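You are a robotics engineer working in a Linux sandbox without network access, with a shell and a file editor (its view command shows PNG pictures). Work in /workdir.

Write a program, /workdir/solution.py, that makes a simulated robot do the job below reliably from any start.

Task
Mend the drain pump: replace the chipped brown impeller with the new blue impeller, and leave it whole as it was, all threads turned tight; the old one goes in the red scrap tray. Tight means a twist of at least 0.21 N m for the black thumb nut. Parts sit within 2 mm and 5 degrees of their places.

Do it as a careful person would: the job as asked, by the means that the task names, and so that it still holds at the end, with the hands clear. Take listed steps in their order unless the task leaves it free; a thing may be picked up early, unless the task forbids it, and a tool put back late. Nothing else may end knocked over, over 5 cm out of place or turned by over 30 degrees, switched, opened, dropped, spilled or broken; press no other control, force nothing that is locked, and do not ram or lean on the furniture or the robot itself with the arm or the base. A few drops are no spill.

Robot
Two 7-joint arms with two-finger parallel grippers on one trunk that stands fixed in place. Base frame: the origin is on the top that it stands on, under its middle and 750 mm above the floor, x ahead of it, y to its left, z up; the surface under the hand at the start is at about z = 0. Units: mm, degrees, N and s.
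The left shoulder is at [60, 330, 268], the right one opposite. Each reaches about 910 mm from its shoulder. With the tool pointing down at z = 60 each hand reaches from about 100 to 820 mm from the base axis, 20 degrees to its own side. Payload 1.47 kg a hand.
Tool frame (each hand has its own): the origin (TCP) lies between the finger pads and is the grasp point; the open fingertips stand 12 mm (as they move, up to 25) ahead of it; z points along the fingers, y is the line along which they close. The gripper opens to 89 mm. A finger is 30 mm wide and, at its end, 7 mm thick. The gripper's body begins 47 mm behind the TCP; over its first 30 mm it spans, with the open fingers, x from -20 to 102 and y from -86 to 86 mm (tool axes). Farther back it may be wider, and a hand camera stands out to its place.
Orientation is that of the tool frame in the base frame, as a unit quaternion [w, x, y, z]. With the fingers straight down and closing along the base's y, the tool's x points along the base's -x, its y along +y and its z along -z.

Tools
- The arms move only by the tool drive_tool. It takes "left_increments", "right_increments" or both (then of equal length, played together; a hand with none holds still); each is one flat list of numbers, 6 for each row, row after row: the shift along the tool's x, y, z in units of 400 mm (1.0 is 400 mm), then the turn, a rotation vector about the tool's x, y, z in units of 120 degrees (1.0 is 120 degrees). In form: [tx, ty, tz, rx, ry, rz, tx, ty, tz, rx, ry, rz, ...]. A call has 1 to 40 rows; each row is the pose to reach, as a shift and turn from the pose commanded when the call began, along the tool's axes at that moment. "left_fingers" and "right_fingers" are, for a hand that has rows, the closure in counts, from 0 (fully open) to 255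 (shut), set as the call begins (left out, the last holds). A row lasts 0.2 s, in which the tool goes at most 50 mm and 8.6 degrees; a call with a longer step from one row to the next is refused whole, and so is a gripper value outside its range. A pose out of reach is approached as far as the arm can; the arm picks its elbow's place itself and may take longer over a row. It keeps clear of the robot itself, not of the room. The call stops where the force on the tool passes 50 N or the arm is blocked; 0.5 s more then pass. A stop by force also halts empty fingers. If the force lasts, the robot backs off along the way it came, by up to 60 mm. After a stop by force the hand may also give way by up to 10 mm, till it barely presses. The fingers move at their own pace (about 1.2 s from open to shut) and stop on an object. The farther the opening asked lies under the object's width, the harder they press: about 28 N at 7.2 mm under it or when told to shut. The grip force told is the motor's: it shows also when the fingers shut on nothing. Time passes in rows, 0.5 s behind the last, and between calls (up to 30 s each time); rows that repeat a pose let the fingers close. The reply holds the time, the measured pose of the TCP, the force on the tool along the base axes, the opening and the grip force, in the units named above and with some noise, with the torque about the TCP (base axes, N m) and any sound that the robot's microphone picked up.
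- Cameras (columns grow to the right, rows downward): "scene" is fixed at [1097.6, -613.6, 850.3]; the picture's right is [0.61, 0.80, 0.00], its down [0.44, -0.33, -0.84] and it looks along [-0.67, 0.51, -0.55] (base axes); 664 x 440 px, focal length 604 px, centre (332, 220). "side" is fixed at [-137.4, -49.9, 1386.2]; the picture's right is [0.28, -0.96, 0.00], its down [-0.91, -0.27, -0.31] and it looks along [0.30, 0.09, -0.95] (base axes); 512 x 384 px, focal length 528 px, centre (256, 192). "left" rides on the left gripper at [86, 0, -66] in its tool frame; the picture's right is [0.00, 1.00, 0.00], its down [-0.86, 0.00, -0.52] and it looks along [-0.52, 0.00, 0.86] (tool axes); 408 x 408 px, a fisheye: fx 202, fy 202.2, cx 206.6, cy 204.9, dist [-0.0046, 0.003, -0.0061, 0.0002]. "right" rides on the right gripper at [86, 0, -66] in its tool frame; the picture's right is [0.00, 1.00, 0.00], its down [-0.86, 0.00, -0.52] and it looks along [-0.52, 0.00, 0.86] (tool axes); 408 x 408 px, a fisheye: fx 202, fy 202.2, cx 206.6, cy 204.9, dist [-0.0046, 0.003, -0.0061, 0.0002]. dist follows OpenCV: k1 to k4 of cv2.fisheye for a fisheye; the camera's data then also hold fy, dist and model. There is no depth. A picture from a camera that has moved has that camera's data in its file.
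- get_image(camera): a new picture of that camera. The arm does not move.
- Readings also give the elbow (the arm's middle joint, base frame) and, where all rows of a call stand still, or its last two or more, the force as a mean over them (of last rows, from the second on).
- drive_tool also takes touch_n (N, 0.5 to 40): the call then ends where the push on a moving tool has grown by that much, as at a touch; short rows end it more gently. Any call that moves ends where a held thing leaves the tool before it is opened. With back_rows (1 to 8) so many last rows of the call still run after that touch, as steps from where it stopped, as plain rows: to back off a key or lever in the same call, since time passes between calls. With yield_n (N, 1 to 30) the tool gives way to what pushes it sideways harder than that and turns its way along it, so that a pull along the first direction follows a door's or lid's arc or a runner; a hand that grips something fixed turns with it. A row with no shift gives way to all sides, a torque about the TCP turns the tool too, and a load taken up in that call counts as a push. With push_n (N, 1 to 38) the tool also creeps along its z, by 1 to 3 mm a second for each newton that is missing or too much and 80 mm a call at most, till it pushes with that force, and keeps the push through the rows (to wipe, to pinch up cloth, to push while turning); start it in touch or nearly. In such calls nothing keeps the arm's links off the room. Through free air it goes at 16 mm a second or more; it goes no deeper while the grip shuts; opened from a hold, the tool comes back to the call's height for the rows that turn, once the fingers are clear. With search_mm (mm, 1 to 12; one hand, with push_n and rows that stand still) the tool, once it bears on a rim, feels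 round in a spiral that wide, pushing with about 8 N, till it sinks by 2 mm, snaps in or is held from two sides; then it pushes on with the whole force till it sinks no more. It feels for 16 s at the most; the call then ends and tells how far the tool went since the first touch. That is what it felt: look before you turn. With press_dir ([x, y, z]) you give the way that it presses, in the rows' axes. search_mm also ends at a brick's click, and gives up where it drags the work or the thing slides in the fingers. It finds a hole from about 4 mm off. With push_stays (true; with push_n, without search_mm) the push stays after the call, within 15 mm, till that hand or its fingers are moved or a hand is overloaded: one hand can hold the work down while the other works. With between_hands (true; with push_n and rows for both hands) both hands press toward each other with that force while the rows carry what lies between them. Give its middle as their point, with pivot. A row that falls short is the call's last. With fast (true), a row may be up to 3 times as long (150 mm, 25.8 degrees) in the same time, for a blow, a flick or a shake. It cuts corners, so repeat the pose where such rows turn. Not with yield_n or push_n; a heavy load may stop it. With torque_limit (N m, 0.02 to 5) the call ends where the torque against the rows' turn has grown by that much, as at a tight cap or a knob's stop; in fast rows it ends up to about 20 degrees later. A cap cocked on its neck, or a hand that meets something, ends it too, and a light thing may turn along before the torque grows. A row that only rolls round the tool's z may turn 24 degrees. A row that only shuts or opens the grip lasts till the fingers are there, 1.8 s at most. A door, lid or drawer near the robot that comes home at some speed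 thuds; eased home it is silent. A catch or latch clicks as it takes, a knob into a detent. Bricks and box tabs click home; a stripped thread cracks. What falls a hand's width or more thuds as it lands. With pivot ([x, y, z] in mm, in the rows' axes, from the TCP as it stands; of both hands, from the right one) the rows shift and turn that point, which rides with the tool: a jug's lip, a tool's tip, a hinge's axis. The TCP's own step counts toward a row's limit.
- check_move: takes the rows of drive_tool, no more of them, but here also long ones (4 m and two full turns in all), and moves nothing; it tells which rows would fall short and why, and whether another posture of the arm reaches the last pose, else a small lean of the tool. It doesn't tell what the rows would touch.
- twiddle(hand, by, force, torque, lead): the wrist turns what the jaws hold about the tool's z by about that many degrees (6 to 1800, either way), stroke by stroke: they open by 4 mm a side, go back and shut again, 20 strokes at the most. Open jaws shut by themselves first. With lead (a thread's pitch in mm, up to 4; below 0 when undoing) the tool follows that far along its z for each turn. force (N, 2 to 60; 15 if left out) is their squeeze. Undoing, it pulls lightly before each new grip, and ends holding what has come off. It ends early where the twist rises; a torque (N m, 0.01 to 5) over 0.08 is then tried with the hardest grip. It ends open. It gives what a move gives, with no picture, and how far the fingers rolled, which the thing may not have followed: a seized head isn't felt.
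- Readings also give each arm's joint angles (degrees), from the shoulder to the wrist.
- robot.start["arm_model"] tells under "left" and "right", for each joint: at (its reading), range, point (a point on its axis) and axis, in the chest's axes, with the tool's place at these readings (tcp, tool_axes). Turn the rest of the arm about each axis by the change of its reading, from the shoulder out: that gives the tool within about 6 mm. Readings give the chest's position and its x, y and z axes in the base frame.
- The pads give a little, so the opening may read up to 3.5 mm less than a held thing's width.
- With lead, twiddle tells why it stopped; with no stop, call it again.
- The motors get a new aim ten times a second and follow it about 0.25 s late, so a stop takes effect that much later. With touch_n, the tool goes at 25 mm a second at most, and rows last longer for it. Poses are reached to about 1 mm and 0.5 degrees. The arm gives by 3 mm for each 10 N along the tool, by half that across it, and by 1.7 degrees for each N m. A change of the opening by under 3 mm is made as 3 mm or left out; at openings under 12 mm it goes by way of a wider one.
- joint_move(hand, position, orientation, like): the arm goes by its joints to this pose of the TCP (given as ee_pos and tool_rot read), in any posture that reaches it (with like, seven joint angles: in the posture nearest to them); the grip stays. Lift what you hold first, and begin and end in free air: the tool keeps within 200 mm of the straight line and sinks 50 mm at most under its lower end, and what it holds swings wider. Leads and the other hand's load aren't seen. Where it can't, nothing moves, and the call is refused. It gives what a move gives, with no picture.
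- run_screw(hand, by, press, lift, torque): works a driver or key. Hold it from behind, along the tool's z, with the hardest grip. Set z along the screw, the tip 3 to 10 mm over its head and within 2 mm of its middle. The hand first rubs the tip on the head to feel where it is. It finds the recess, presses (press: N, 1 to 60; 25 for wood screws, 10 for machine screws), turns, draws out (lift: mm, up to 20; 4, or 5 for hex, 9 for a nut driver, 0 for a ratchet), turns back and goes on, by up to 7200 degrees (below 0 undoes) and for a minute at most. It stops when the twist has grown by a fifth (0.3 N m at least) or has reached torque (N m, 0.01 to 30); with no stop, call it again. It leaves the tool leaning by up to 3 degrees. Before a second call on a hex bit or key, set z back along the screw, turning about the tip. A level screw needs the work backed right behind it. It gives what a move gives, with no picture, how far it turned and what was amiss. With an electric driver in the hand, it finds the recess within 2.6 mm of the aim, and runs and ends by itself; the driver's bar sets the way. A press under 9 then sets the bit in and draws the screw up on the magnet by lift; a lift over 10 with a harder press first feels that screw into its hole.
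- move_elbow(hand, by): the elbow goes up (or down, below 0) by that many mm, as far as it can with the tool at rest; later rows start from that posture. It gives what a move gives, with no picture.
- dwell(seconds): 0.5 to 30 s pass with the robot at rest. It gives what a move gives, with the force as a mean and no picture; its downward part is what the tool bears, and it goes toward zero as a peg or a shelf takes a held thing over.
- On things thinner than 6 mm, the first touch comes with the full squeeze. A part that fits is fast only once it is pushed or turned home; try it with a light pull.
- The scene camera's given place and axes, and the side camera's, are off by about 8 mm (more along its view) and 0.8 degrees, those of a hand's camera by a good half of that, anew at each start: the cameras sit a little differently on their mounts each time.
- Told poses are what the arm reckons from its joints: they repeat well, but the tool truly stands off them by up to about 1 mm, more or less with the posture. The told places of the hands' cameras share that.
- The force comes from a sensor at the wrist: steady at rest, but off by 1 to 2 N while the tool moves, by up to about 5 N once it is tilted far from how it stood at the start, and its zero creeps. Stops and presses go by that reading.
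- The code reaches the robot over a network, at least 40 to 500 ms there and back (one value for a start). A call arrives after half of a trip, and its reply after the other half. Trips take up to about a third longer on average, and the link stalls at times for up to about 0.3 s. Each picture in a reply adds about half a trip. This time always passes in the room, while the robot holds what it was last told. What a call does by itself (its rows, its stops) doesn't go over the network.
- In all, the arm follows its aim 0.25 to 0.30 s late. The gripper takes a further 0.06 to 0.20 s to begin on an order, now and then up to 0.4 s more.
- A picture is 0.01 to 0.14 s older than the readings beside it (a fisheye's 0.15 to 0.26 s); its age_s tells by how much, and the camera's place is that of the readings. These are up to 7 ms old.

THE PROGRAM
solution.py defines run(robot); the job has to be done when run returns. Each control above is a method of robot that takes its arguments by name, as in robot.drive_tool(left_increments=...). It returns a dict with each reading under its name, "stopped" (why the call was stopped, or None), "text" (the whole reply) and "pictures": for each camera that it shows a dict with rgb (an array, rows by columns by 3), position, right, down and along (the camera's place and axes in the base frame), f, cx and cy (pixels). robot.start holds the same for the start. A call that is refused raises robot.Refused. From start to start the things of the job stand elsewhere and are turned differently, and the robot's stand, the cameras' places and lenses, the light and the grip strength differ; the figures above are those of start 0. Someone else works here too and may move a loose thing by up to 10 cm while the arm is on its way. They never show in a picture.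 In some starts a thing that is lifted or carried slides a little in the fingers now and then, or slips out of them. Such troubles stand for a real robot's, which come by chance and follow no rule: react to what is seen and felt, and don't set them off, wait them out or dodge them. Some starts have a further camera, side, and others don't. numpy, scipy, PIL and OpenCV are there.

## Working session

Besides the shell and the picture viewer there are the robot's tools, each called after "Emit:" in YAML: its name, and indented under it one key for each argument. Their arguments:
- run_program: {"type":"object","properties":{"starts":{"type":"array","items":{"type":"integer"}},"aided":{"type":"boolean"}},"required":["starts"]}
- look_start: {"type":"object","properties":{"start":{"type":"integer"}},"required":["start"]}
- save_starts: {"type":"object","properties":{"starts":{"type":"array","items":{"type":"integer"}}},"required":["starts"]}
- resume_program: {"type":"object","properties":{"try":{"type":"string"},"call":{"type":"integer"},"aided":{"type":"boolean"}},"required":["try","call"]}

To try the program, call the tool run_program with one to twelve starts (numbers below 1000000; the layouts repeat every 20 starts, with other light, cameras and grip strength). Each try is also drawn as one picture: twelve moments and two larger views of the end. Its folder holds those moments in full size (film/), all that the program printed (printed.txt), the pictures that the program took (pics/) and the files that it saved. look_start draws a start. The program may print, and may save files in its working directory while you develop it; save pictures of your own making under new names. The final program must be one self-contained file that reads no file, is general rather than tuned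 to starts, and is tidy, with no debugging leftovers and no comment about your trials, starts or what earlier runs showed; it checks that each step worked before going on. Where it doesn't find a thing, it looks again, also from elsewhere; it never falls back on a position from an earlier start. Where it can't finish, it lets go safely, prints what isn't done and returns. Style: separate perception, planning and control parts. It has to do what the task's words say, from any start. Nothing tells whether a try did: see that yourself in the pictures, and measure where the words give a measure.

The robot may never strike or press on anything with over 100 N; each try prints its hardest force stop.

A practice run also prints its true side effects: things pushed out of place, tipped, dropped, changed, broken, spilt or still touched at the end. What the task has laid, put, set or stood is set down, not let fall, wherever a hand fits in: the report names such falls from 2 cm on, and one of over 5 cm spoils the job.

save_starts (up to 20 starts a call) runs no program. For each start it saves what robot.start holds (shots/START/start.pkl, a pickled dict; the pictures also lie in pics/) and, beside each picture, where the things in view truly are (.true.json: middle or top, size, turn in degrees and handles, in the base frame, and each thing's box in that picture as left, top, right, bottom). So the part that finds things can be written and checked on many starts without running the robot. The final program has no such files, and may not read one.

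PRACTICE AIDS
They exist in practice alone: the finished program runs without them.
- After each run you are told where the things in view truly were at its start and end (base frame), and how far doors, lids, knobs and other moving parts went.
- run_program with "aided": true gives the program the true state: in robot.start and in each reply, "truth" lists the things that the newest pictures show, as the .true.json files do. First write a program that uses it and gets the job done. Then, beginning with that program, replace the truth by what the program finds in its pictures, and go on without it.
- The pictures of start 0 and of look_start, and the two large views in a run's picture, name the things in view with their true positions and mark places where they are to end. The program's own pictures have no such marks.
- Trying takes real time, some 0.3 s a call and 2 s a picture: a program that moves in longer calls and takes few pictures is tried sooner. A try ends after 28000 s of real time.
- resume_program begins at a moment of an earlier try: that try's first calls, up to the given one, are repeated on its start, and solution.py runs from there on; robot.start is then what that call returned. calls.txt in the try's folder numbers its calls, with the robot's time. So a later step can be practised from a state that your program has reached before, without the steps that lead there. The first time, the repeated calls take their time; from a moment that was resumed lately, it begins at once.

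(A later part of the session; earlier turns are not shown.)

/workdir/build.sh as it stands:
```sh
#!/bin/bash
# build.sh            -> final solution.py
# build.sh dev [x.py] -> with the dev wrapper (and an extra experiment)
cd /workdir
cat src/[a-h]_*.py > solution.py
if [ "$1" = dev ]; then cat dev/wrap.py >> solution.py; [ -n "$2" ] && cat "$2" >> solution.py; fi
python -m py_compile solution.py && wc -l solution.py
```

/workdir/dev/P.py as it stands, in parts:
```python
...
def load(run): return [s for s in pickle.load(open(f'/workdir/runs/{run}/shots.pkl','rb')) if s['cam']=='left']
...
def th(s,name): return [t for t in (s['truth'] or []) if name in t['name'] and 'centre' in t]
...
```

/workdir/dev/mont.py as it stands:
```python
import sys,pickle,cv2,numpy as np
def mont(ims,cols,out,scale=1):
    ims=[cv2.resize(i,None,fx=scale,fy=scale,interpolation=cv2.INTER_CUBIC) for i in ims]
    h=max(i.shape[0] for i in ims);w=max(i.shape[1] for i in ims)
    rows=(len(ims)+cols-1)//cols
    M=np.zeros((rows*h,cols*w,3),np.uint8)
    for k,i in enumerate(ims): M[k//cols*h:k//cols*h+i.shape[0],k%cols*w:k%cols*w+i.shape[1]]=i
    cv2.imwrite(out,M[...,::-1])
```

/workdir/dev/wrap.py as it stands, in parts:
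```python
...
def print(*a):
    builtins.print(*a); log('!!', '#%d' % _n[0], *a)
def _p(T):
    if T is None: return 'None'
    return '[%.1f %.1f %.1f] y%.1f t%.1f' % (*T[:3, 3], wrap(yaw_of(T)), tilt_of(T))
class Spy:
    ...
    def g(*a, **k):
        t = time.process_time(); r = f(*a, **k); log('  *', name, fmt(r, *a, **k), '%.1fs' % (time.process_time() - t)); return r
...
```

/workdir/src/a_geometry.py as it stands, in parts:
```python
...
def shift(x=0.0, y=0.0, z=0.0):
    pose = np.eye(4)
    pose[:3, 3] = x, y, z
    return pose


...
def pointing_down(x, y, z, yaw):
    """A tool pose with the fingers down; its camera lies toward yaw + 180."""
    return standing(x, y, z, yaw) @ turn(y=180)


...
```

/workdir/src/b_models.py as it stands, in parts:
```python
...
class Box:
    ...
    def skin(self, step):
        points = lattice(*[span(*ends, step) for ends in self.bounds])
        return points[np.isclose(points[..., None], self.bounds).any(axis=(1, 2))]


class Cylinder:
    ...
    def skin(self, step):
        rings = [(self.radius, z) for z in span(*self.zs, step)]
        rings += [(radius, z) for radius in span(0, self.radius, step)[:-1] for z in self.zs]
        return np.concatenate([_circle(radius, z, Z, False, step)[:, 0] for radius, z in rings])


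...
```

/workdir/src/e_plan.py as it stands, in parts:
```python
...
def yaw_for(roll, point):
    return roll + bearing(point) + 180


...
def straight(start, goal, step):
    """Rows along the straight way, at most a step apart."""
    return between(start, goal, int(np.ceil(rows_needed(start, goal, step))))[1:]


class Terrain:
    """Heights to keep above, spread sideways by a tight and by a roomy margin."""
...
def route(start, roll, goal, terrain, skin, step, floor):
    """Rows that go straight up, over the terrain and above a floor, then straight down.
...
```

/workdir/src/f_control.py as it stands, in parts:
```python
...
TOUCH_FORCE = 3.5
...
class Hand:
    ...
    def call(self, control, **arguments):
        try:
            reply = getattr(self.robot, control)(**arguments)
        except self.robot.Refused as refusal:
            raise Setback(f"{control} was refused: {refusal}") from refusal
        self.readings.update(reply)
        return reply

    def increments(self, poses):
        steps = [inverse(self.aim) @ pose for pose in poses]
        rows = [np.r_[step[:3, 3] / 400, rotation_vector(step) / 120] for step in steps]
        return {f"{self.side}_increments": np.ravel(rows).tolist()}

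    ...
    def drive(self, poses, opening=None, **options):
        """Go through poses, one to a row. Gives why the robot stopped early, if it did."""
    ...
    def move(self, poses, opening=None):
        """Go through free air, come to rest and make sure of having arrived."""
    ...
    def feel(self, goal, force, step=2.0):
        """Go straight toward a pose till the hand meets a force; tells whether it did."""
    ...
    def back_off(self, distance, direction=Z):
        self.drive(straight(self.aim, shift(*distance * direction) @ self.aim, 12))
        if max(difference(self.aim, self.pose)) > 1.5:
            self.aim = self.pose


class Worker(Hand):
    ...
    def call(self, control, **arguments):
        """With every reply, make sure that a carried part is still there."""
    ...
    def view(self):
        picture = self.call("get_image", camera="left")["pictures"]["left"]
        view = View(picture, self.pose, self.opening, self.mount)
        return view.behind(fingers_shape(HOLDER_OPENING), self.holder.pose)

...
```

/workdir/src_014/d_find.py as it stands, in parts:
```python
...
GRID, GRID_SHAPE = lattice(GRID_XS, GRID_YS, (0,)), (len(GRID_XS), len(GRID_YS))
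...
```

```bash
cd /workdir; for d in runs/014_start* runs/015_start*; do echo "$d"; grep -B4 -A7 "push_n=38" $d/log.txt | grep -E "push_n=38|find_on_pegs|touch_n=3.5" | sed -e 's/ w[0-9]* drive L[0-9]*//; s/J7.*//' | cut -c1-130; done
```

```text
runs/014_start0
runs/014_start14
#178 t663 touch_n=3.5 -> [355.1 -180.9 125.6] y-80.3 t179.9 F [-0.3, 0.0, 0.4] Tz 0.03 op 0.0 
#179 t665 push_n=38.0 -> [355.6 -181.9 115.3] y-80.3 t179.5 F [-7.8, 17.6, 39.0] Tz 0.03 op 0.0 
  * find_on_pegs blue impeller 0.4ag 0.71 0.1s
runs/014_start22
  * find_on_pegs blue impeller 5.8ag 0.70 0.1s
#194 t698 touch_n=3.5 -> [289.0 -138.7 122.0] y134.7 t179.9 F [0.0, -0.3, 0.5] Tz 0.0 op 0.0 
#195 t700 push_n=38.0 -> [289.7 -140.0 115.2] y134.7 t179.6 F [-8.6, 14.4, 38.5] Tz 0.0 op 0.0 
  * find_on_pegs blue impeller -0.4ag 0.76 0.1s
runs/014_start25
  * find_on_pegs blue impeller 0.7ag 0.70 0.1s
#180 t642 touch_n=3.5 -> [246.9 -156.5 116.8] y154.1 t179.7 F [0.1, 0.1, 0.2] Tz -0.01 op 0.0 
#181 t645 push_n=38.0 -> [247.1 -157.3 115.2] y154.1 t179.8 F [-5.8, 17.8, 36.3] Tz 0.01 op 0.0 
  * find_on_pegs blue impeller -0.6ag 0.70 0.1s
runs/014_start4
#178 t664 touch_n=3.5 -> [225.1 -264.1 124.2] y-97.8 t179.9 F [0.5, 0.1, 0.1] Tz 0.0 op 0.0 
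#179 t667 push_n=38.0 -> [225.4 -265.6 115.3] y-97.9 t179.9 F [-3.9, 17.9, 37.3] Tz -0.01 op 0.0 
  * find_on_pegs blue impeller 0.4ag 0.77 0.1s
runs/014_start8
runs/015_start0
runs/015_start1
  * find_on_pegs blue impeller 6.5ag 0.76 0.1s
#184 t648 touch_n=3.5 -> [218.0 -200.7 122.2] y145.0 t179.9 F [-0.9, -0.4, 0.0] Tz -0.02 op 0.0 
#185 t651 push_n=38.0 -> [218.6 -202.4 114.9] y145.0 t179.7 F [-7.8, 16.3, 37.2] Tz -0.07 op 0.0 
  * find_on_pegs blue impeller -0.6ag 0.77 0.1s
runs/015_start10
  * find_on_pegs blue impeller 6.8ag 0.72 0.1s
#197 t754 touch_n=3.5 -> [335.3 -239.0 122.2] y-102.5 t179.8 F [-0.2, 0.0, 0.4] Tz 0.01 op 0.0 
#198 t756 push_n=38.0 -> [336.0 -240.1 115.5] y-102.5 t179.7 F [-9.9, 13.2, 38.7] Tz 0.02 op 0.0 
  * find_on_pegs blue impeller 0.4ag 0.78 0.0s
runs/015_start11
  * find_on_pegs blue impeller 9.5ag 0.68 0.1s
#174 t651 touch_n=3.5 -> [276.6 -202.5 124.5] y-110.0 t179.9 F [0.2, 0.5, 0.4] Tz -0.03 op 0.0 
#175 t653 push_n=38.0 -> [277.4 -204.7 115.3] y-109.9 t179.6 F [-7.0, 17.3, 37.7] Tz -0.01 op 0.0 
  * find_on_pegs blue impeller 0.4ag 0.73 0.1s
runs/015_start12
  * find_on_pegs blue impeller 5.5ag 0.67 0.1s
#203 t758 touch_n=3.5 -> [284.0 -193.4 121.9] y104.7 t179.8 F [0.1, 0.4, 0.1] Tz -0.01 op 0.0 
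#204 t761 push_n=38.0 -> [284.4 -194.6 115.4] y104.7 t179.9 F [-7.2, 17.5, 38.5] Tz 0.02 op 0.0 
  * find_on_pegs blue impeller -0.6ag 0.74 0.1s
runs/015_start2
#211 t732 touch_n=3.5 -> [289.4 -138.9 122.7] y135.0 t179.9 F [0.4, -0.4, 0.5] Tz 0.0 op 0.0 
#212 t735 push_n=38.0 -> [289.9 -139.6 115.4] y135.0 t179.6 F [-9.0, 15.1, 37.2] Tz 0.04 op 0.0 
  * find_on_pegs blue impeller -0.5ag 0.77 0.0s
runs/015_start3
  * find_on_pegs blue impeller 10.9ag 0.65 0.1s
#176 t639 touch_n=3.5 -> [326.6 -226.7 126.6] y-146.0 t179.7 F [-0.7, 0.4, 0.6] Tz 0.01 op 0.0 
#177 t642 push_n=38.0 -> [329.5 -230.7 125.1] y-145.7 t179.0 F [-5.6, 9.3, 37.8] Tz 0.22 op 0.0 
  * find_on_pegs blue impeller 8.4ag 0.74 0.1s
#213 t717 touch_n=3.5 -> [325.8 -227.8 123.5] y34.3 t179.7 F [-0.1, 0.4, 0.8] Tz 0.01 op 0.0 
#214 t720 push_n=38.0 -> [327.6 -230.1 122.5] y34.4 t179.3 F [-8.6, 13.8, 36.8] Tz 0.1 op 0.0 
  * find_on_pegs blue impeller 6.8ag 0.58 0.0s
#251 t798 touch_n=3.5 -> [325.5 -227.4 122.5] y33.8 t180.0 F [0.1, 0.2, 0.7] Tz 0.01 op 0.0 
#252 t801 push_n=38.0 -> [326.9 -228.9 121.5] y33.8 t179.8 F [-10.0, 14.3, 36.9] Tz 0.03 op 0.0 
  * find_on_pegs blue impeller 6.4ag 0.54 0.1s
#329 t937 touch_n=3.5 -> [325.9 -226.6 125.8] y-146.6 t179.9 F [-0.2, 0.5, 0.5] Tz 0.03 op 0.0 
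#330 t940 push_n=38.0 -> [328.4 -230.1 124.4] y-146.3 t179.0 F [-6.1, 11.6, 38.5] Tz 0.2 op 0.0 
  * find_on_pegs blue impeller 8.8ag 0.73 0.0s
#367 t1016 touch_n=3.5 -> [325.3 -226.7 123.4] y33.5 t179.9 F [-0.3, 0.3, 0.7] Tz 0.02 op 0.0 
#368 t1019 push_n=38.0 -> [327.7 -229.7 122.2] y33.5 t179.2 F [-6.4, 11.8, 37.1] Tz 0.04 op 0.0 
  * find_on_pegs blue impeller 6.4ag 0.65 0.0s
#442 t1158 touch_n=3.5 -> [325.3 -226.3 125.4] y-146.5 t180.0 F [-0.4, 0.7, 0.9] Tz 0.02 op 0.0 
#443 t1160 push_n=38.0 -> [327.7 -229.8 124.0] y-146.8 t179.4 F [-6.8, 12.2, 37.0] Tz -0.09 op 0.0 
  * find_on_pegs blue impeller 7.3ag 0.71 0.1s
  * find_on_pegs blue impeller 7.2ag 0.69 0.1s
#478 t1235 touch_n=3.5 -> [325.8 -227.0 122.6] y33.4 t179.8 F [-0.3, 0.5, 1.0] Tz 0.02 op 0.0 
#479 t1238 push_n=38.0 -> [326.9 -228.6 121.9] y33.4 t179.5 F [-9.1, 16.3, 37.6] Tz 0.02 op 0.0 
  * find_on_pegs blue impeller 6.2ag 0.55 0.1s
runs/015_start5
  * find_on_pegs blue impeller 1.5ag 0.74 0.0s
#180 t673 touch_n=3.5 -> [247.7 -156.4 117.7] y153.9 t179.7 F [0.1, 0.2, 0.3] Tz 0.02 op 0.0 
#181 t676 push_n=38.0 -> [247.9 -157.2 115.2] y153.9 t179.7 F [-5.1, 18.0, 36.4] Tz 0.01 op 0.0 
  * find_on_pegs blue impeller -0.6ag 0.75 0.1s
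runs/015_start6
#241 t876 touch_n=3.5 -> [221.7 -247.2 118.0] y107.2 t179.7 F [0.4, 0.3, 0.6] Tz -0.01 op 0.0 
#242 t879 push_n=38.0 -> [222.3 -248.4 114.9] y107.2 t179.9 F [-6.2, 18.2, 36.8] Tz -0.03 op 0.0 
  * find_on_pegs blue impeller -0.7ag 0.72 0.1s
runs/015_start7
  * find_on_pegs blue impeller 8.9ag 0.69 0.1s
#176 t660 touch_n=3.5 -> [180.2 -165.0 124.4] y90.8 t179.6 F [-0.1, 0.7, 1.0] Tz 0.0 op 0.0 
#177 t663 push_n=38.0 -> [180.6 -166.0 115.3] y90.9 t179.9 F [-5.3, 18.5, 36.8] Tz -0.01 op 0.0 
  * find_on_pegs blue impeller -0.4ag 0.74 0.1s
runs/015_start8
runs/015_start9
  * find_on_pegs blue impeller 2.6ag 0.71 0.1s
#286 t918 touch_n=3.5 -> [336.3 -178.8 117.7] y-119.9 t179.9 F [-0.1, -0.1, 0.7] Tz 0.0 op 0.0 
#287 t921 push_n=38.0 -> [336.7 -179.7 115.1] y-119.7 t179.7 F [-11.4, 17.6, 38.1] Tz 0.04 op 0.0 
  * find_on_pegs blue impeller 0.3ag 0.70 0.0s
```

```bash
cd /workdir; sed -n '1,3p;172,180p' runs/015_start3/calls.txt | cut -c1-160; ls runs/015_start3; cat > dev/r1.py <<'E'

def main(job):
    h = job.hand
    f0 = h.force
    P = builtins.print
    P('start', _p(h.pose), f0)
    h.feel(shift(z=-16) @ h.aim, TOUCH_FORCE)
    P('touch', _p(h.pose), h.force)
    for i in range(12):
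        f = h.force - f0
        step = np.r_[0.35 * f[:2], -np.clip(0.4 * (42 - f[2]), -5, 5)]
        goal = shift(*step) @ h.aim
        stopped = h.call('drive_tool', **h.increments([goal] * 3))['stopped']
        h.aim = goal
        P(i, 'aim', goal[:3, 3].round(1), _p(h.pose), (h.force - f0).round(1), stopped)
        if stopped: break
    h.drive(straight(h.aim, shift(z=160 - h.aim[2, 3]) @ h.aim, 10))
    P(_p(h.pose), h.force)
    h.back_off(40)
    P(h.readings['left_joint angles'], h.readings['left_elbow'], h.readings['t'], _p(h.pose))
    r = h.call('move_elbow', hand='left', by=200); P(r['text'][-300:])
    P(h.readings['left_joint angles'], h.readings['left_elbow'], h.readings['t'], _p(h.pose))
    h.aim = h.pose
    h.view()
    for roll in (-150, 160, 70):
        pt = np.array([330, 140, 340]); g = pointing_down(*pt, yaw_for(roll, pt))
        h.move(route(h.aim, h.readings['left_joint angles'][6], g, Terrain(np.zeros(GRID_SHAPE, np.float32) + 150), h.skin(), 42, 200))
        P(roll, h.readings['left_joint angles'], h.readings['left_elbow'], h.readings['t'], _p(h.pose))
        r = h.call('move_elbow', hand='left', by=200); P(r['stopped'])
        P(roll, h.readings['left_joint angles'], h.readings['left_elbow'], h.readings['t'], _p(h.pose))
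        h.aim = h.pose
        r = h.call('joint_move', hand='left', position=g[:3, 3].tolist(), orientation=np.roll(Rotation.from_matrix(g[:3, :3]).as_quat(), 1).tolist(), like=[35, -25, 0, 125, 0, 80, roll])
        P(roll, h.readings['left_joint angles'], h.readings['left_elbow'], h.readings['t'], _p(h.pose))
        h.aim = h.pose
E
./build.sh dev dev/r1.py
```

```text
1 1.8 s drive_tool
2 5.8 s drive_tool
3 8.7 s drive_tool
172 634.4 s drive_tool
173 634.4 s get_image
174 636.2 s drive_tool
175 637.4 s drive_tool
176 639.4 s drive_tool
177 642.0 s drive_tool
178 643.2 s drive_tool
179 643.3 s check_move
180 645.1 s drive_tool
calls.txt
film
film.png
log.txt
pics
printed.txt
shots.pkl
solution.py
state_0.pkl
state_106.pkl
state_148.pkl
state_21.pkl
state_31.pkl
state_4.pkl
state_498.pkl
state_59.pkl
state_88.pkl
2099 solution.py
```

Emit:
resume_program:
  try: "015_start3"
  call: 175
  aided: true

```text
start 3: the program ran to its end; ended at 690 s after 29 calls; force stops 0; side effects: none; picture: runs/016_start3/film.png
truly, at the start (base frame, mm): pump motor middle [328.0, -230.0, 59.0], turned -144.0 degrees; new blue impeller middle [250.0, 26.0, 18.0], turned 130.0 degrees; pump cover middle [323.0, -217.0, 98.0], turned -144.0 degrees; black thumb nut middle [375.0, -196.0, 114.0], turned -144.0 degrees; black thumb nut middle [286.0, -260.0, 114.0], turned -144.0 degrees; scrap top [262.0, 258.0, 4.0], turned -78.0 degrees; bagged beige trousers middle [352.0, -573.0, 29.0], turned -103.0 degrees; open laundry bag middle [365.0, -577.0, 21.0]; folded sarong middle [353.0, -574.0, 9.0], turned -103.0 degrees; paper slip middle [624.0, -470.0, 1.0], its own corners [[616.0, -429.0, 0.0], [588.0, -493.0, 0.0], [632.0, -512.0, 0.0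], [660.0, -448.0, 0.0]], 100% lying open; perfume spray bottle middle [629.0, -307.0, 29.0], turned 173.0 degrees; pump parts board middle [246.0, 22.0, 4.0], turned -82.0 degrees; drain pump leaflet middle [564.0, 76.0, 133.0], turned -90.0 degrees; folded sweater middle [811.0, -583.0, 129.0], turned -97.0 degrees; perfume bottle trigger middle [662.0, -238.0, 29.0], turned to -0.0 degrees (shut 0.0, open 16.0); folded shirt middle [820.0, -558.0, 101.0], turned -92.0 degrees
truly, at the end (base frame, mm): pump motor middle [326.0, -227.0, 59.0], turned -146.0 degrees; new blue impeller middle [327.0, -227.0, 82.0], turned 124.0 degrees; pump cover middle [141.0, -143.0, 26.0], turned 156.0 degrees; black thumb nut middle [388.0, -79.0, 9.0], turned 168.0 degrees; black thumb nut middle [238.0, -125.0, 9.0], turned -149.0 degrees; chipped brown impeller middle [262.0, 258.0, 14.0], turned 45.0 degrees; scrap top [262.0, 258.0, 4.0], turned -78.0 degrees; drain pump leaflet middle [564.0, 76.0, 133.0], turned -90.0 degrees; red scrap tray middle [262.0, 258.0, 15.0], turned -78.0 degrees; pump parts board middle [246.0, 22.0, 4.0], turned -82.0 degrees; bagged beige trousers middle [352.0, -573.0, 29.0], turned -103.0 degrees; open laundry bag middle [365.0, -577.0, 21.0]; folded sarong middle [353.0, -574.0, 9.0], turned -103.0 degrees
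truly, parts that move: perfume bottle trigger turns from 0 (shut) to 16 (open) degrees: -0 at the start, -0 to -0 on the way, -0 at the end
125.2] y-145.9 t179.7 [-1.   2.1 12. ] None
2 aim [ 325.6 -225.   111.6] [327.4 -227.6 124.7] y-146.1 t179.3 [-2.4  2.8 18.4] None
3 aim [ 324.8 -224.   106.6] [326.7 -226.6 121.8] y-146.1 t179.5 [-3.5  5.4 22. ] None
4 aim [ 323.6 -222.1  101.6] [326.4 -225.8 117.4] y-146.1 t179.0 [-1.9  1.6 21.8] None
5 aim [ 322.9 -221.6   96.6] [326.3 -225.7 115.4] y-146.0 t178.8 [-0.9  1.8 25. ] None
6 aim [ 322.6 -220.9   91.6] [326.3 -225.8 115.2] y-146.0 t178.7 [-3.2  5.1 33.2] None
7 aim [ 321.5 -219.1   88.1] [326.2 -225.7 115.2] y-146.0 t178.4 [-2.2  3.3 36.6] None
8 aim [ 320.7 -218.    85.9] [326.2 -225.6 115.2] y-146.0 t178.1 [-0.6  1.8 37.9] None
9 aim [ 320.5 -217.4   84.3] [326.2 -225.5 115.2] y-146.0 t178.1 [-1.7  3.4 41.2] None
10 aim [ 319.9 -216.2   84. ] [326.1 -225.4 115.3] y-146.0 t177.8 [ 0.1 -0.8 39.5] None
11 aim [ 319.9 -216.4   83. ] [326.1 -225.5 115.2] y-146.0 t177.9 [-1.4  1.9 41.6] None
[319.8 -216.2 160.3] y-146.1 t179.9 [0.  0.2 0. ]
[95.3, 33.8, -41.8, 83.6, 23.0, 71.2, 84.9] [76.7, 131.9, 490.2] 657.5 [320.1 -215.7 200.1] y-146.0 t179.9
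: [-0.2, -0.8, 1.0]
right_torque: [0.06, -0.07, -0.02]
right_opening: 13.2
right_finger_force: 0.1
right_joint angles: [109.3, -20.6, -162.5, 69.7, -5.3, 105.5, 3.3]
right_elbow: [125.0, -466.0, 525.0]
chest position: [0.1, -0.1, 268.0]
chest axes: [[1.0, 0.0, 0.0], [0.0, 1.0, 0.0], [0.0, 0.0, 1.0]]
[88.4, 31.0, -31.6, 84.0, 16.7, 69.7, 88.6] [93.0, 142.1, 495.9] 658.5 [320.0 -215.8 199.7] y-146.1 t179.9
-150 [83.7, -37.4, -34.0, 124.7, -19.8, 87.9, -128.8] [74.0, 475.9, 526.8] 666.9 [328.7 139.9 340.5] y-5.0 t179.9
None
-150 [66.7, -32.1, -23.1, 125.2, -12.0, 85.0, -137.2] [33.0, 443.9, 542.0] 668.0 [329.2 139.8 340.4] y-5.0 t179.9
-150 [35.5, -28.7, -0.4, 125.5, -0.1, 83.3, -149.8] [-17.0, 384.9, 550.0] 669.4 [330.2 140.3 339.7] y-5.0 t179.9
160 [-26.7, -43.8, 40.9, 123.8, 27.1, 91.9, 130.8] [-79.7, 221.0, 506.9] 680.6 [329.7 140.2 341.0] y-55.4 t179.9
None
160 [3.9, -32.0, 22.9, 125.2, 12.1, 84.8, 147.1] [-55.9, 317.0, 541.9] 682.0 [329.8 139.4 340.2] y-55.5 t179.9
160 [31.6, -28.9, 2.6, 125.7, 1.3, 83.2, 158.8] [-23.0, 378.1, 550.1] 683.3 [329.6 140.3 339.5] y-54.9 t179.9
70 [49.1, -29.2, -10.4, 125.2, -5.2, 83.8, 75.3] [3.1, 409.9, 549.1] 687.7 [330.3 140.1 340.6] y-145.2 t179.8
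None
70 [49.0, -29.2, -10.4, 125.2, -5.2, 83.8, 75.3] [3.1, 409.9, 549.1] 688.6 [330.4 140.1 340.5] y-145.2 t179.8
70 [33.5, -28.7, 1.3, 125.5, 0.5, 83.4, 69.4] [-19.2, 381.1, 550.2] 689.7 [329.8 140.1 339.3] y-145.2 t179.7
```

```bash
cd /workdir; grep -n -E "^!!|find_pump|^==" runs/015_start9/log.txt | cut -c1-170; grep -n -E "^!!|find_pump" runs/015_start3/log.txt | cut -c1-170; grep -E "find_pump" runs/015_start*/log.txt | cut -c10-120
```

```text
1:== make room for the left arm #0 w0
6:== find the pump, the board and the tray #4 w8
11:  * find_pump None 2.1s
16:  * find_pump None 1.7s
21:  * find_pump None 3.4s
26:  * find_pump None 4.5s
29:!! #14 Trying to find the pump, the board and the tray: the pump, the board or the tray is not to be seen.
35:  * find_pump [605.6 -69.8 0.0] y-12.2 t0.0ag 0.34 0.48 2.5s
42:!! #23 Trying to find the pump, the board and the tray: the left hand didn't get where it should (None).
50:  * find_pump [707.4 -52.2 0.0] y102.9 t0.0ag 0.41 0.34 1.5s
62:!! #37 Trying to find the pump, the board and the tray: the hand can't look at the pump from enough sides.
68:  * find_pump None 1.0s
73:  * find_pump None 0.9s
78:  * find_pump None 2.3s
83:  * find_pump [695.8 -97.6 0.0] y97.3 t0.0ag 0.38 0.36 0.35 0.10 0.43 3.4s
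98:!! #55 Trying to find the pump, the board and the tray: the hand can't look at the pump from enough sides.
104:  * find_pump None 1.5s
109:  * find_pump None 1.4s
114:  * find_pump None 2.7s
119:  * find_pump [332.4 -182.6 0.0] y-121.1 t0.0ag 0.69 0.56 0.70 0.52 0.60 4.3s
142:== find the blue impeller #78 w214
156:== take off the first thumb nut #88 w229
194:== take off the second thumb nut #117 w616
232:== take off the cover #146 w933
254:== put the brown impeller in the scrap tray #163 w967
269:!! #175 Trying to put the brown impeller in the scrap tray: the hand can't get at the brown impeller.
282:  * find_pump [337.2 -180.3 0.0] y-120.9 t0.0ag 0.79 0.66 1.9s
301:!! #201 Trying to put the brown impeller in the scrap tray: the hand can't get at the brown impeller.
314:  * find_pump [337.0 -180.2 0.0] y-120.9 t0.0ag 0.79 0.67 2.3s
367:== fit the blue impeller #256 w1166
415:== put the cover back #291 w1220
451:== screw on the first thumb nut #316 w1260
524:== screw on the second thumb nut #372 w1593
587:== check that the first thumb nut is still tight #420 w1936
601:== take the hands clear #429 w1973
603:!! #430 The pump is mended.
11:  * find_pump [331.8 -231.0 0.0] y-143.9 t0.0ag 0.69 0.55 3.2s
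254:!! #193 Trying to fit the blue impeller: the hand can't get at the blue impeller.
267:  * find_pump [325.9 -227.6 0.0] y-146.1 t0.0ag 0.79 0.70 2.9s
302:!! #231 Trying to fit the blue impeller: the hand can't get at the blue impeller.
315:  * find_pump [325.9 -227.9 0.0] y-146.1 t0.0ag 0.79 0.71 2.1s
363:!! #280 Trying to fit the blue impeller: the blue impeller stood 6.7 mm above its seat.
367:!! #283 Trying to fit the blue impeller: the blue impeller slipped out of the fingers.
378:  * find_pump [325.6 -227.5 0.0] y-146.5 t0.0ag 0.82 0.72 1.5s
449:!! #346 Trying to fit the blue impeller: the hand can't get at the blue impeller.
462:  * find_pump [325.4 -227.6 0.0] y-146.3 t0.0ag 0.77 0.71 2.6s
511:!! #396 Trying to fit the blue impeller: the blue impeller stood 6.0 mm above its seat.
527:  * find_pump [325.3 -227.4 0.0] y-146.4 t0.0ag 0.82 0.73 2.6s
592:!! #459 Trying to fit the blue impeller: the hand can't get at the blue impeller.
605:  * find_pump [325.2 -227.2 0.0] y-146.6 t0.0ag 0.78 0.69 3.6s
641:!! #498 Trying to fit the blue impeller: the hand can't get at the blue impeller.
650:!! #505 Not done: fit the blue impeller; put the cover back; screw on the first thumb nut; screw on the second thumb nut; check that the first thumb nut is still tigh
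start0/log.txt:  * find_pump [264.0 -137.6 0.0] y-93.5 t0.0ag 0.57 0.71 2.8s
start0/log.txt:  * find_pump [260.0 -136.3 0.0] y-93.7 t0.0ag 0.72 0.74 1.4s
start1/log.txt:  * find_pump [217.8 -197.3 0.0] y-35.1 t0.0ag 0.68 0.59 3.8s
start10/log.txt:  * find_pump [326.1 -246.6 0.0] y-103.0 t0.0ag 0.45 0.48 3.7s
start11/log.txt:  * find_pump [280.6 -208.8 0.0] y-109.6 t0.0ag 0.46 0.73 3.4s
start12/log.txt:  * find_pump [275.3 -188.8 0.0] y-75.3 t0.0ag 0.73 0.65 4.1s
start12/log.txt:  * find_pump [283.6 -192.6 0.0] y-75.5 t0.0ag 0.84 0.77 2.0s
start2/log.txt:  * find_pump [290.0 -140.7 0.0] y-44.6 t0.0ag 0.74 0.55 3.1s
start2/log.txt:  * find_pump [288.8 -137.3 0.0] y-45.1 t0.0ag 0.83 0.72 1.7s
start3/log.txt:  * find_pump [331.8 -231.0 0.0] y-143.9 t0.0ag 0.69 0.55 3.2s
start3/log.txt:  * find_pump [325.9 -227.6 0.0] y-146.1 t0.0ag 0.79 0.70 2.9s
start3/log.txt:  * find_pump [325.9 -227.9 0.0] y-146.1 t0.0ag 0.79 0.71 2.1s
start3/log.txt:  * find_pump [325.6 -227.5 0.0] y-146.5 t0.0ag 0.82 0.72 1.5s
start3/log.txt:  * find_pump [325.4 -227.6 0.0] y-146.3 t0.0ag 0.77 0.71 2.6s
start3/log.txt:  * find_pump [325.3 -227.4 0.0] y-146.4 t0.0ag 0.82 0.73 2.6s
start3/log.txt:  * find_pump [325.2 -227.2 0.0] y-146.6 t0.0ag 0.78 0.69 3.6s
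start5/log.txt:  * find_pump [242.9 -164.8 0.0] y-25.9 t0.0ag 0.41 0.45 3.7s
start6/log.txt:  * find_pump [221.2 -242.7 0.0] y-73.2 t0.0ag 0.65 0.60 3.3s
start6/log.txt:  * find_pump [221.3 -245.6 0.0] y-78.2 t0.0ag 0.36 0.46 2.4s
start6/log.txt:  * find_pump [221.1 -247.5 0.0] y-72.8 t0.0ag 0.84 0.72 1.7s
start7/log.txt:  * find_pump [175.9 -168.9 0.0] y-89.2 t0.0ag 0.64 0.52 3.2s
start8/log.txt:  * find_pump [158.8 -151.2 0.0] y-141.1 t0.0ag 0.74 0.65 4.1s
start8/log.txt:  * find_pump [161.1 -150.4 0.0] y-141.5 t0.0ag 0.90 0.74 1.9s
start8/log.txt:  * find_pump [161.4 -150.4 0.0] y-141.7 t0.0ag 0.90 0.75 1.9s
start8/log.txt:  * find_pump [161.2 -150.4 0.0] y-141.6 t0.0ag 0.89 0.75 1.9s
start8/log.txt:  * find_pump [161.4 -150.8 0.0] y-141.6 t0.0ag 0.89 0.73 2.1s
start8/log.txt:  * find_pump [161.3 -150.5 0.0] y-141.7 t0.0ag 0.90 0.76 2.2s
start8/log.txt:  * find_pump [161.3 -150.4 0.0] y-141.6 t0.0ag 0.90 0.74 2.2s
start8/log.txt:  * find_pump [161.4 -150.7 0.0] y-141.6 t0.0ag 0.90 0.74 2.5s
start8/log.txt:  * find_pump [161.2 -150.5 0.0] y-141.7 t0.0ag 0.90 0.75 2.5s
start9/log.txt:  * find_pump None 2.1s
start9/log.txt:  * find_pump None 1.7s
start9/log.txt:  * find_pump None 3.4s
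start9/log.txt:  * find_pump None 4.5s
start9/log.txt:  * find_pump [605.6 -69.8 0.0] y-12.2 t0.0ag 0.34 0.48 2.5s
start9/log.txt:  * find_pump [707.4 -52.2 0.0] y102.9 t0.0ag 0.41 0.34 1.5s
start9/log.txt:  * find_pump None 1.0s
start9/log.txt:  * find_pump None 0.9s
start9/log.txt:  * find_pump None 2.3s
start9/log.txt:  * find_pump [695.8 -97.6 0.0] y97.3 t0.0ag 0.38 0.36 0.35 0.10 0.43 3.4s
start9/log.txt:  * find_pump None 1.5s
start9/log.txt:  * find_pump None 1.4s
start9/log.txt:  * find_pump None 2.7s
start9/log.txt:  * find_pump [332.4 -182.6 0.0] y-121.1 t0.0ag 0.69 0.56 0.70 0.52 0.60 4.3s
start9/log.txt:  * find_pump [337.2 -180.3 0.0] y-120.9 t0.0ag 0.79 0.66 1.9s
start9/log.txt:  * find_pump [337.0 -180.2 0.0] y-120.9 t0.0ag 0.79 0.67 2.3s
```

```bash
cd /workdir/dev; python - <<'E'
from P import *
for run in ['015_start3','015_start9']:
    last=None
    for i,s in enumerate(load(run)):
        t=th(s,'leaflet')
        if t:
            k=(tuple(np.round(t[0]['centre']).tolist()),round(t[0]['yaw']))
            if k!=last: print(run,i,s['tag'],k,t[0].get('size')); last=k
            else: prev=s['tag']; print('   same at',prev) if run.endswith('3') else None
E
```

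```text
015_start3 0 #6 ((564.0, 76.0, 133.0), -90) [420.0, 193.0, 265.0]
   same at #8
   same at #12
   same at #18
   same at #21
   same at #24
   same at #26
   same at #29
   same at #31
   same at #34
   same at #40
   same at #46
   same at #57
   same at #59
   same at #62
   same at #68
   same at #74
   same at #86
   same at #88
   same at #91
   same at #109
   same at #121
   same at #133
   same at #135
   same at #143
   same at #145
   same at #151
   same at #153
   same at #156
   same at #159
   same at #164
   same at #166
   same at #173
   same at #181
   same at #184
   same at #203
   same at #205
   same at #209
   same at #219
   same at #222
015_start3 43 #241 ((578.0, 76.0, 133.0), -87) [420.0, 193.0, 265.0]
   same at #243
   same at #247
   same at #257
   same at #261
   same at #273
   same at #291
   same at #293
   same at #299
   same at #301
   same at #304
   same at #306
   same at #309
   same at #312
   same at #316
   same at #318
   same at #325
   same at #334
   same at #337
015_start3 62 #356 ((591.0, 75.0, 133.0), -84) [420.0, 193.0, 265.0]
   same at #358
   same at #362
   same at #373
   same at #377
   same at #389
   same at #409
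   same at #411
   same at #415
   same at #417
   same at #420
   same at #423
   same at #428
   same at #430
   same at #437
   same at #447
   same at #450
   same at #469
   same at #471
   same at #475
   same at #484
   same at #488
015_start9 0 #6 ((609.0, 92.0, 133.0), -88) [420.0, 193.0, 265.0]
015_start9 8 #30 ((642.0, 87.0, 133.0), -82) [420.0, 193.0, 265.0]
```

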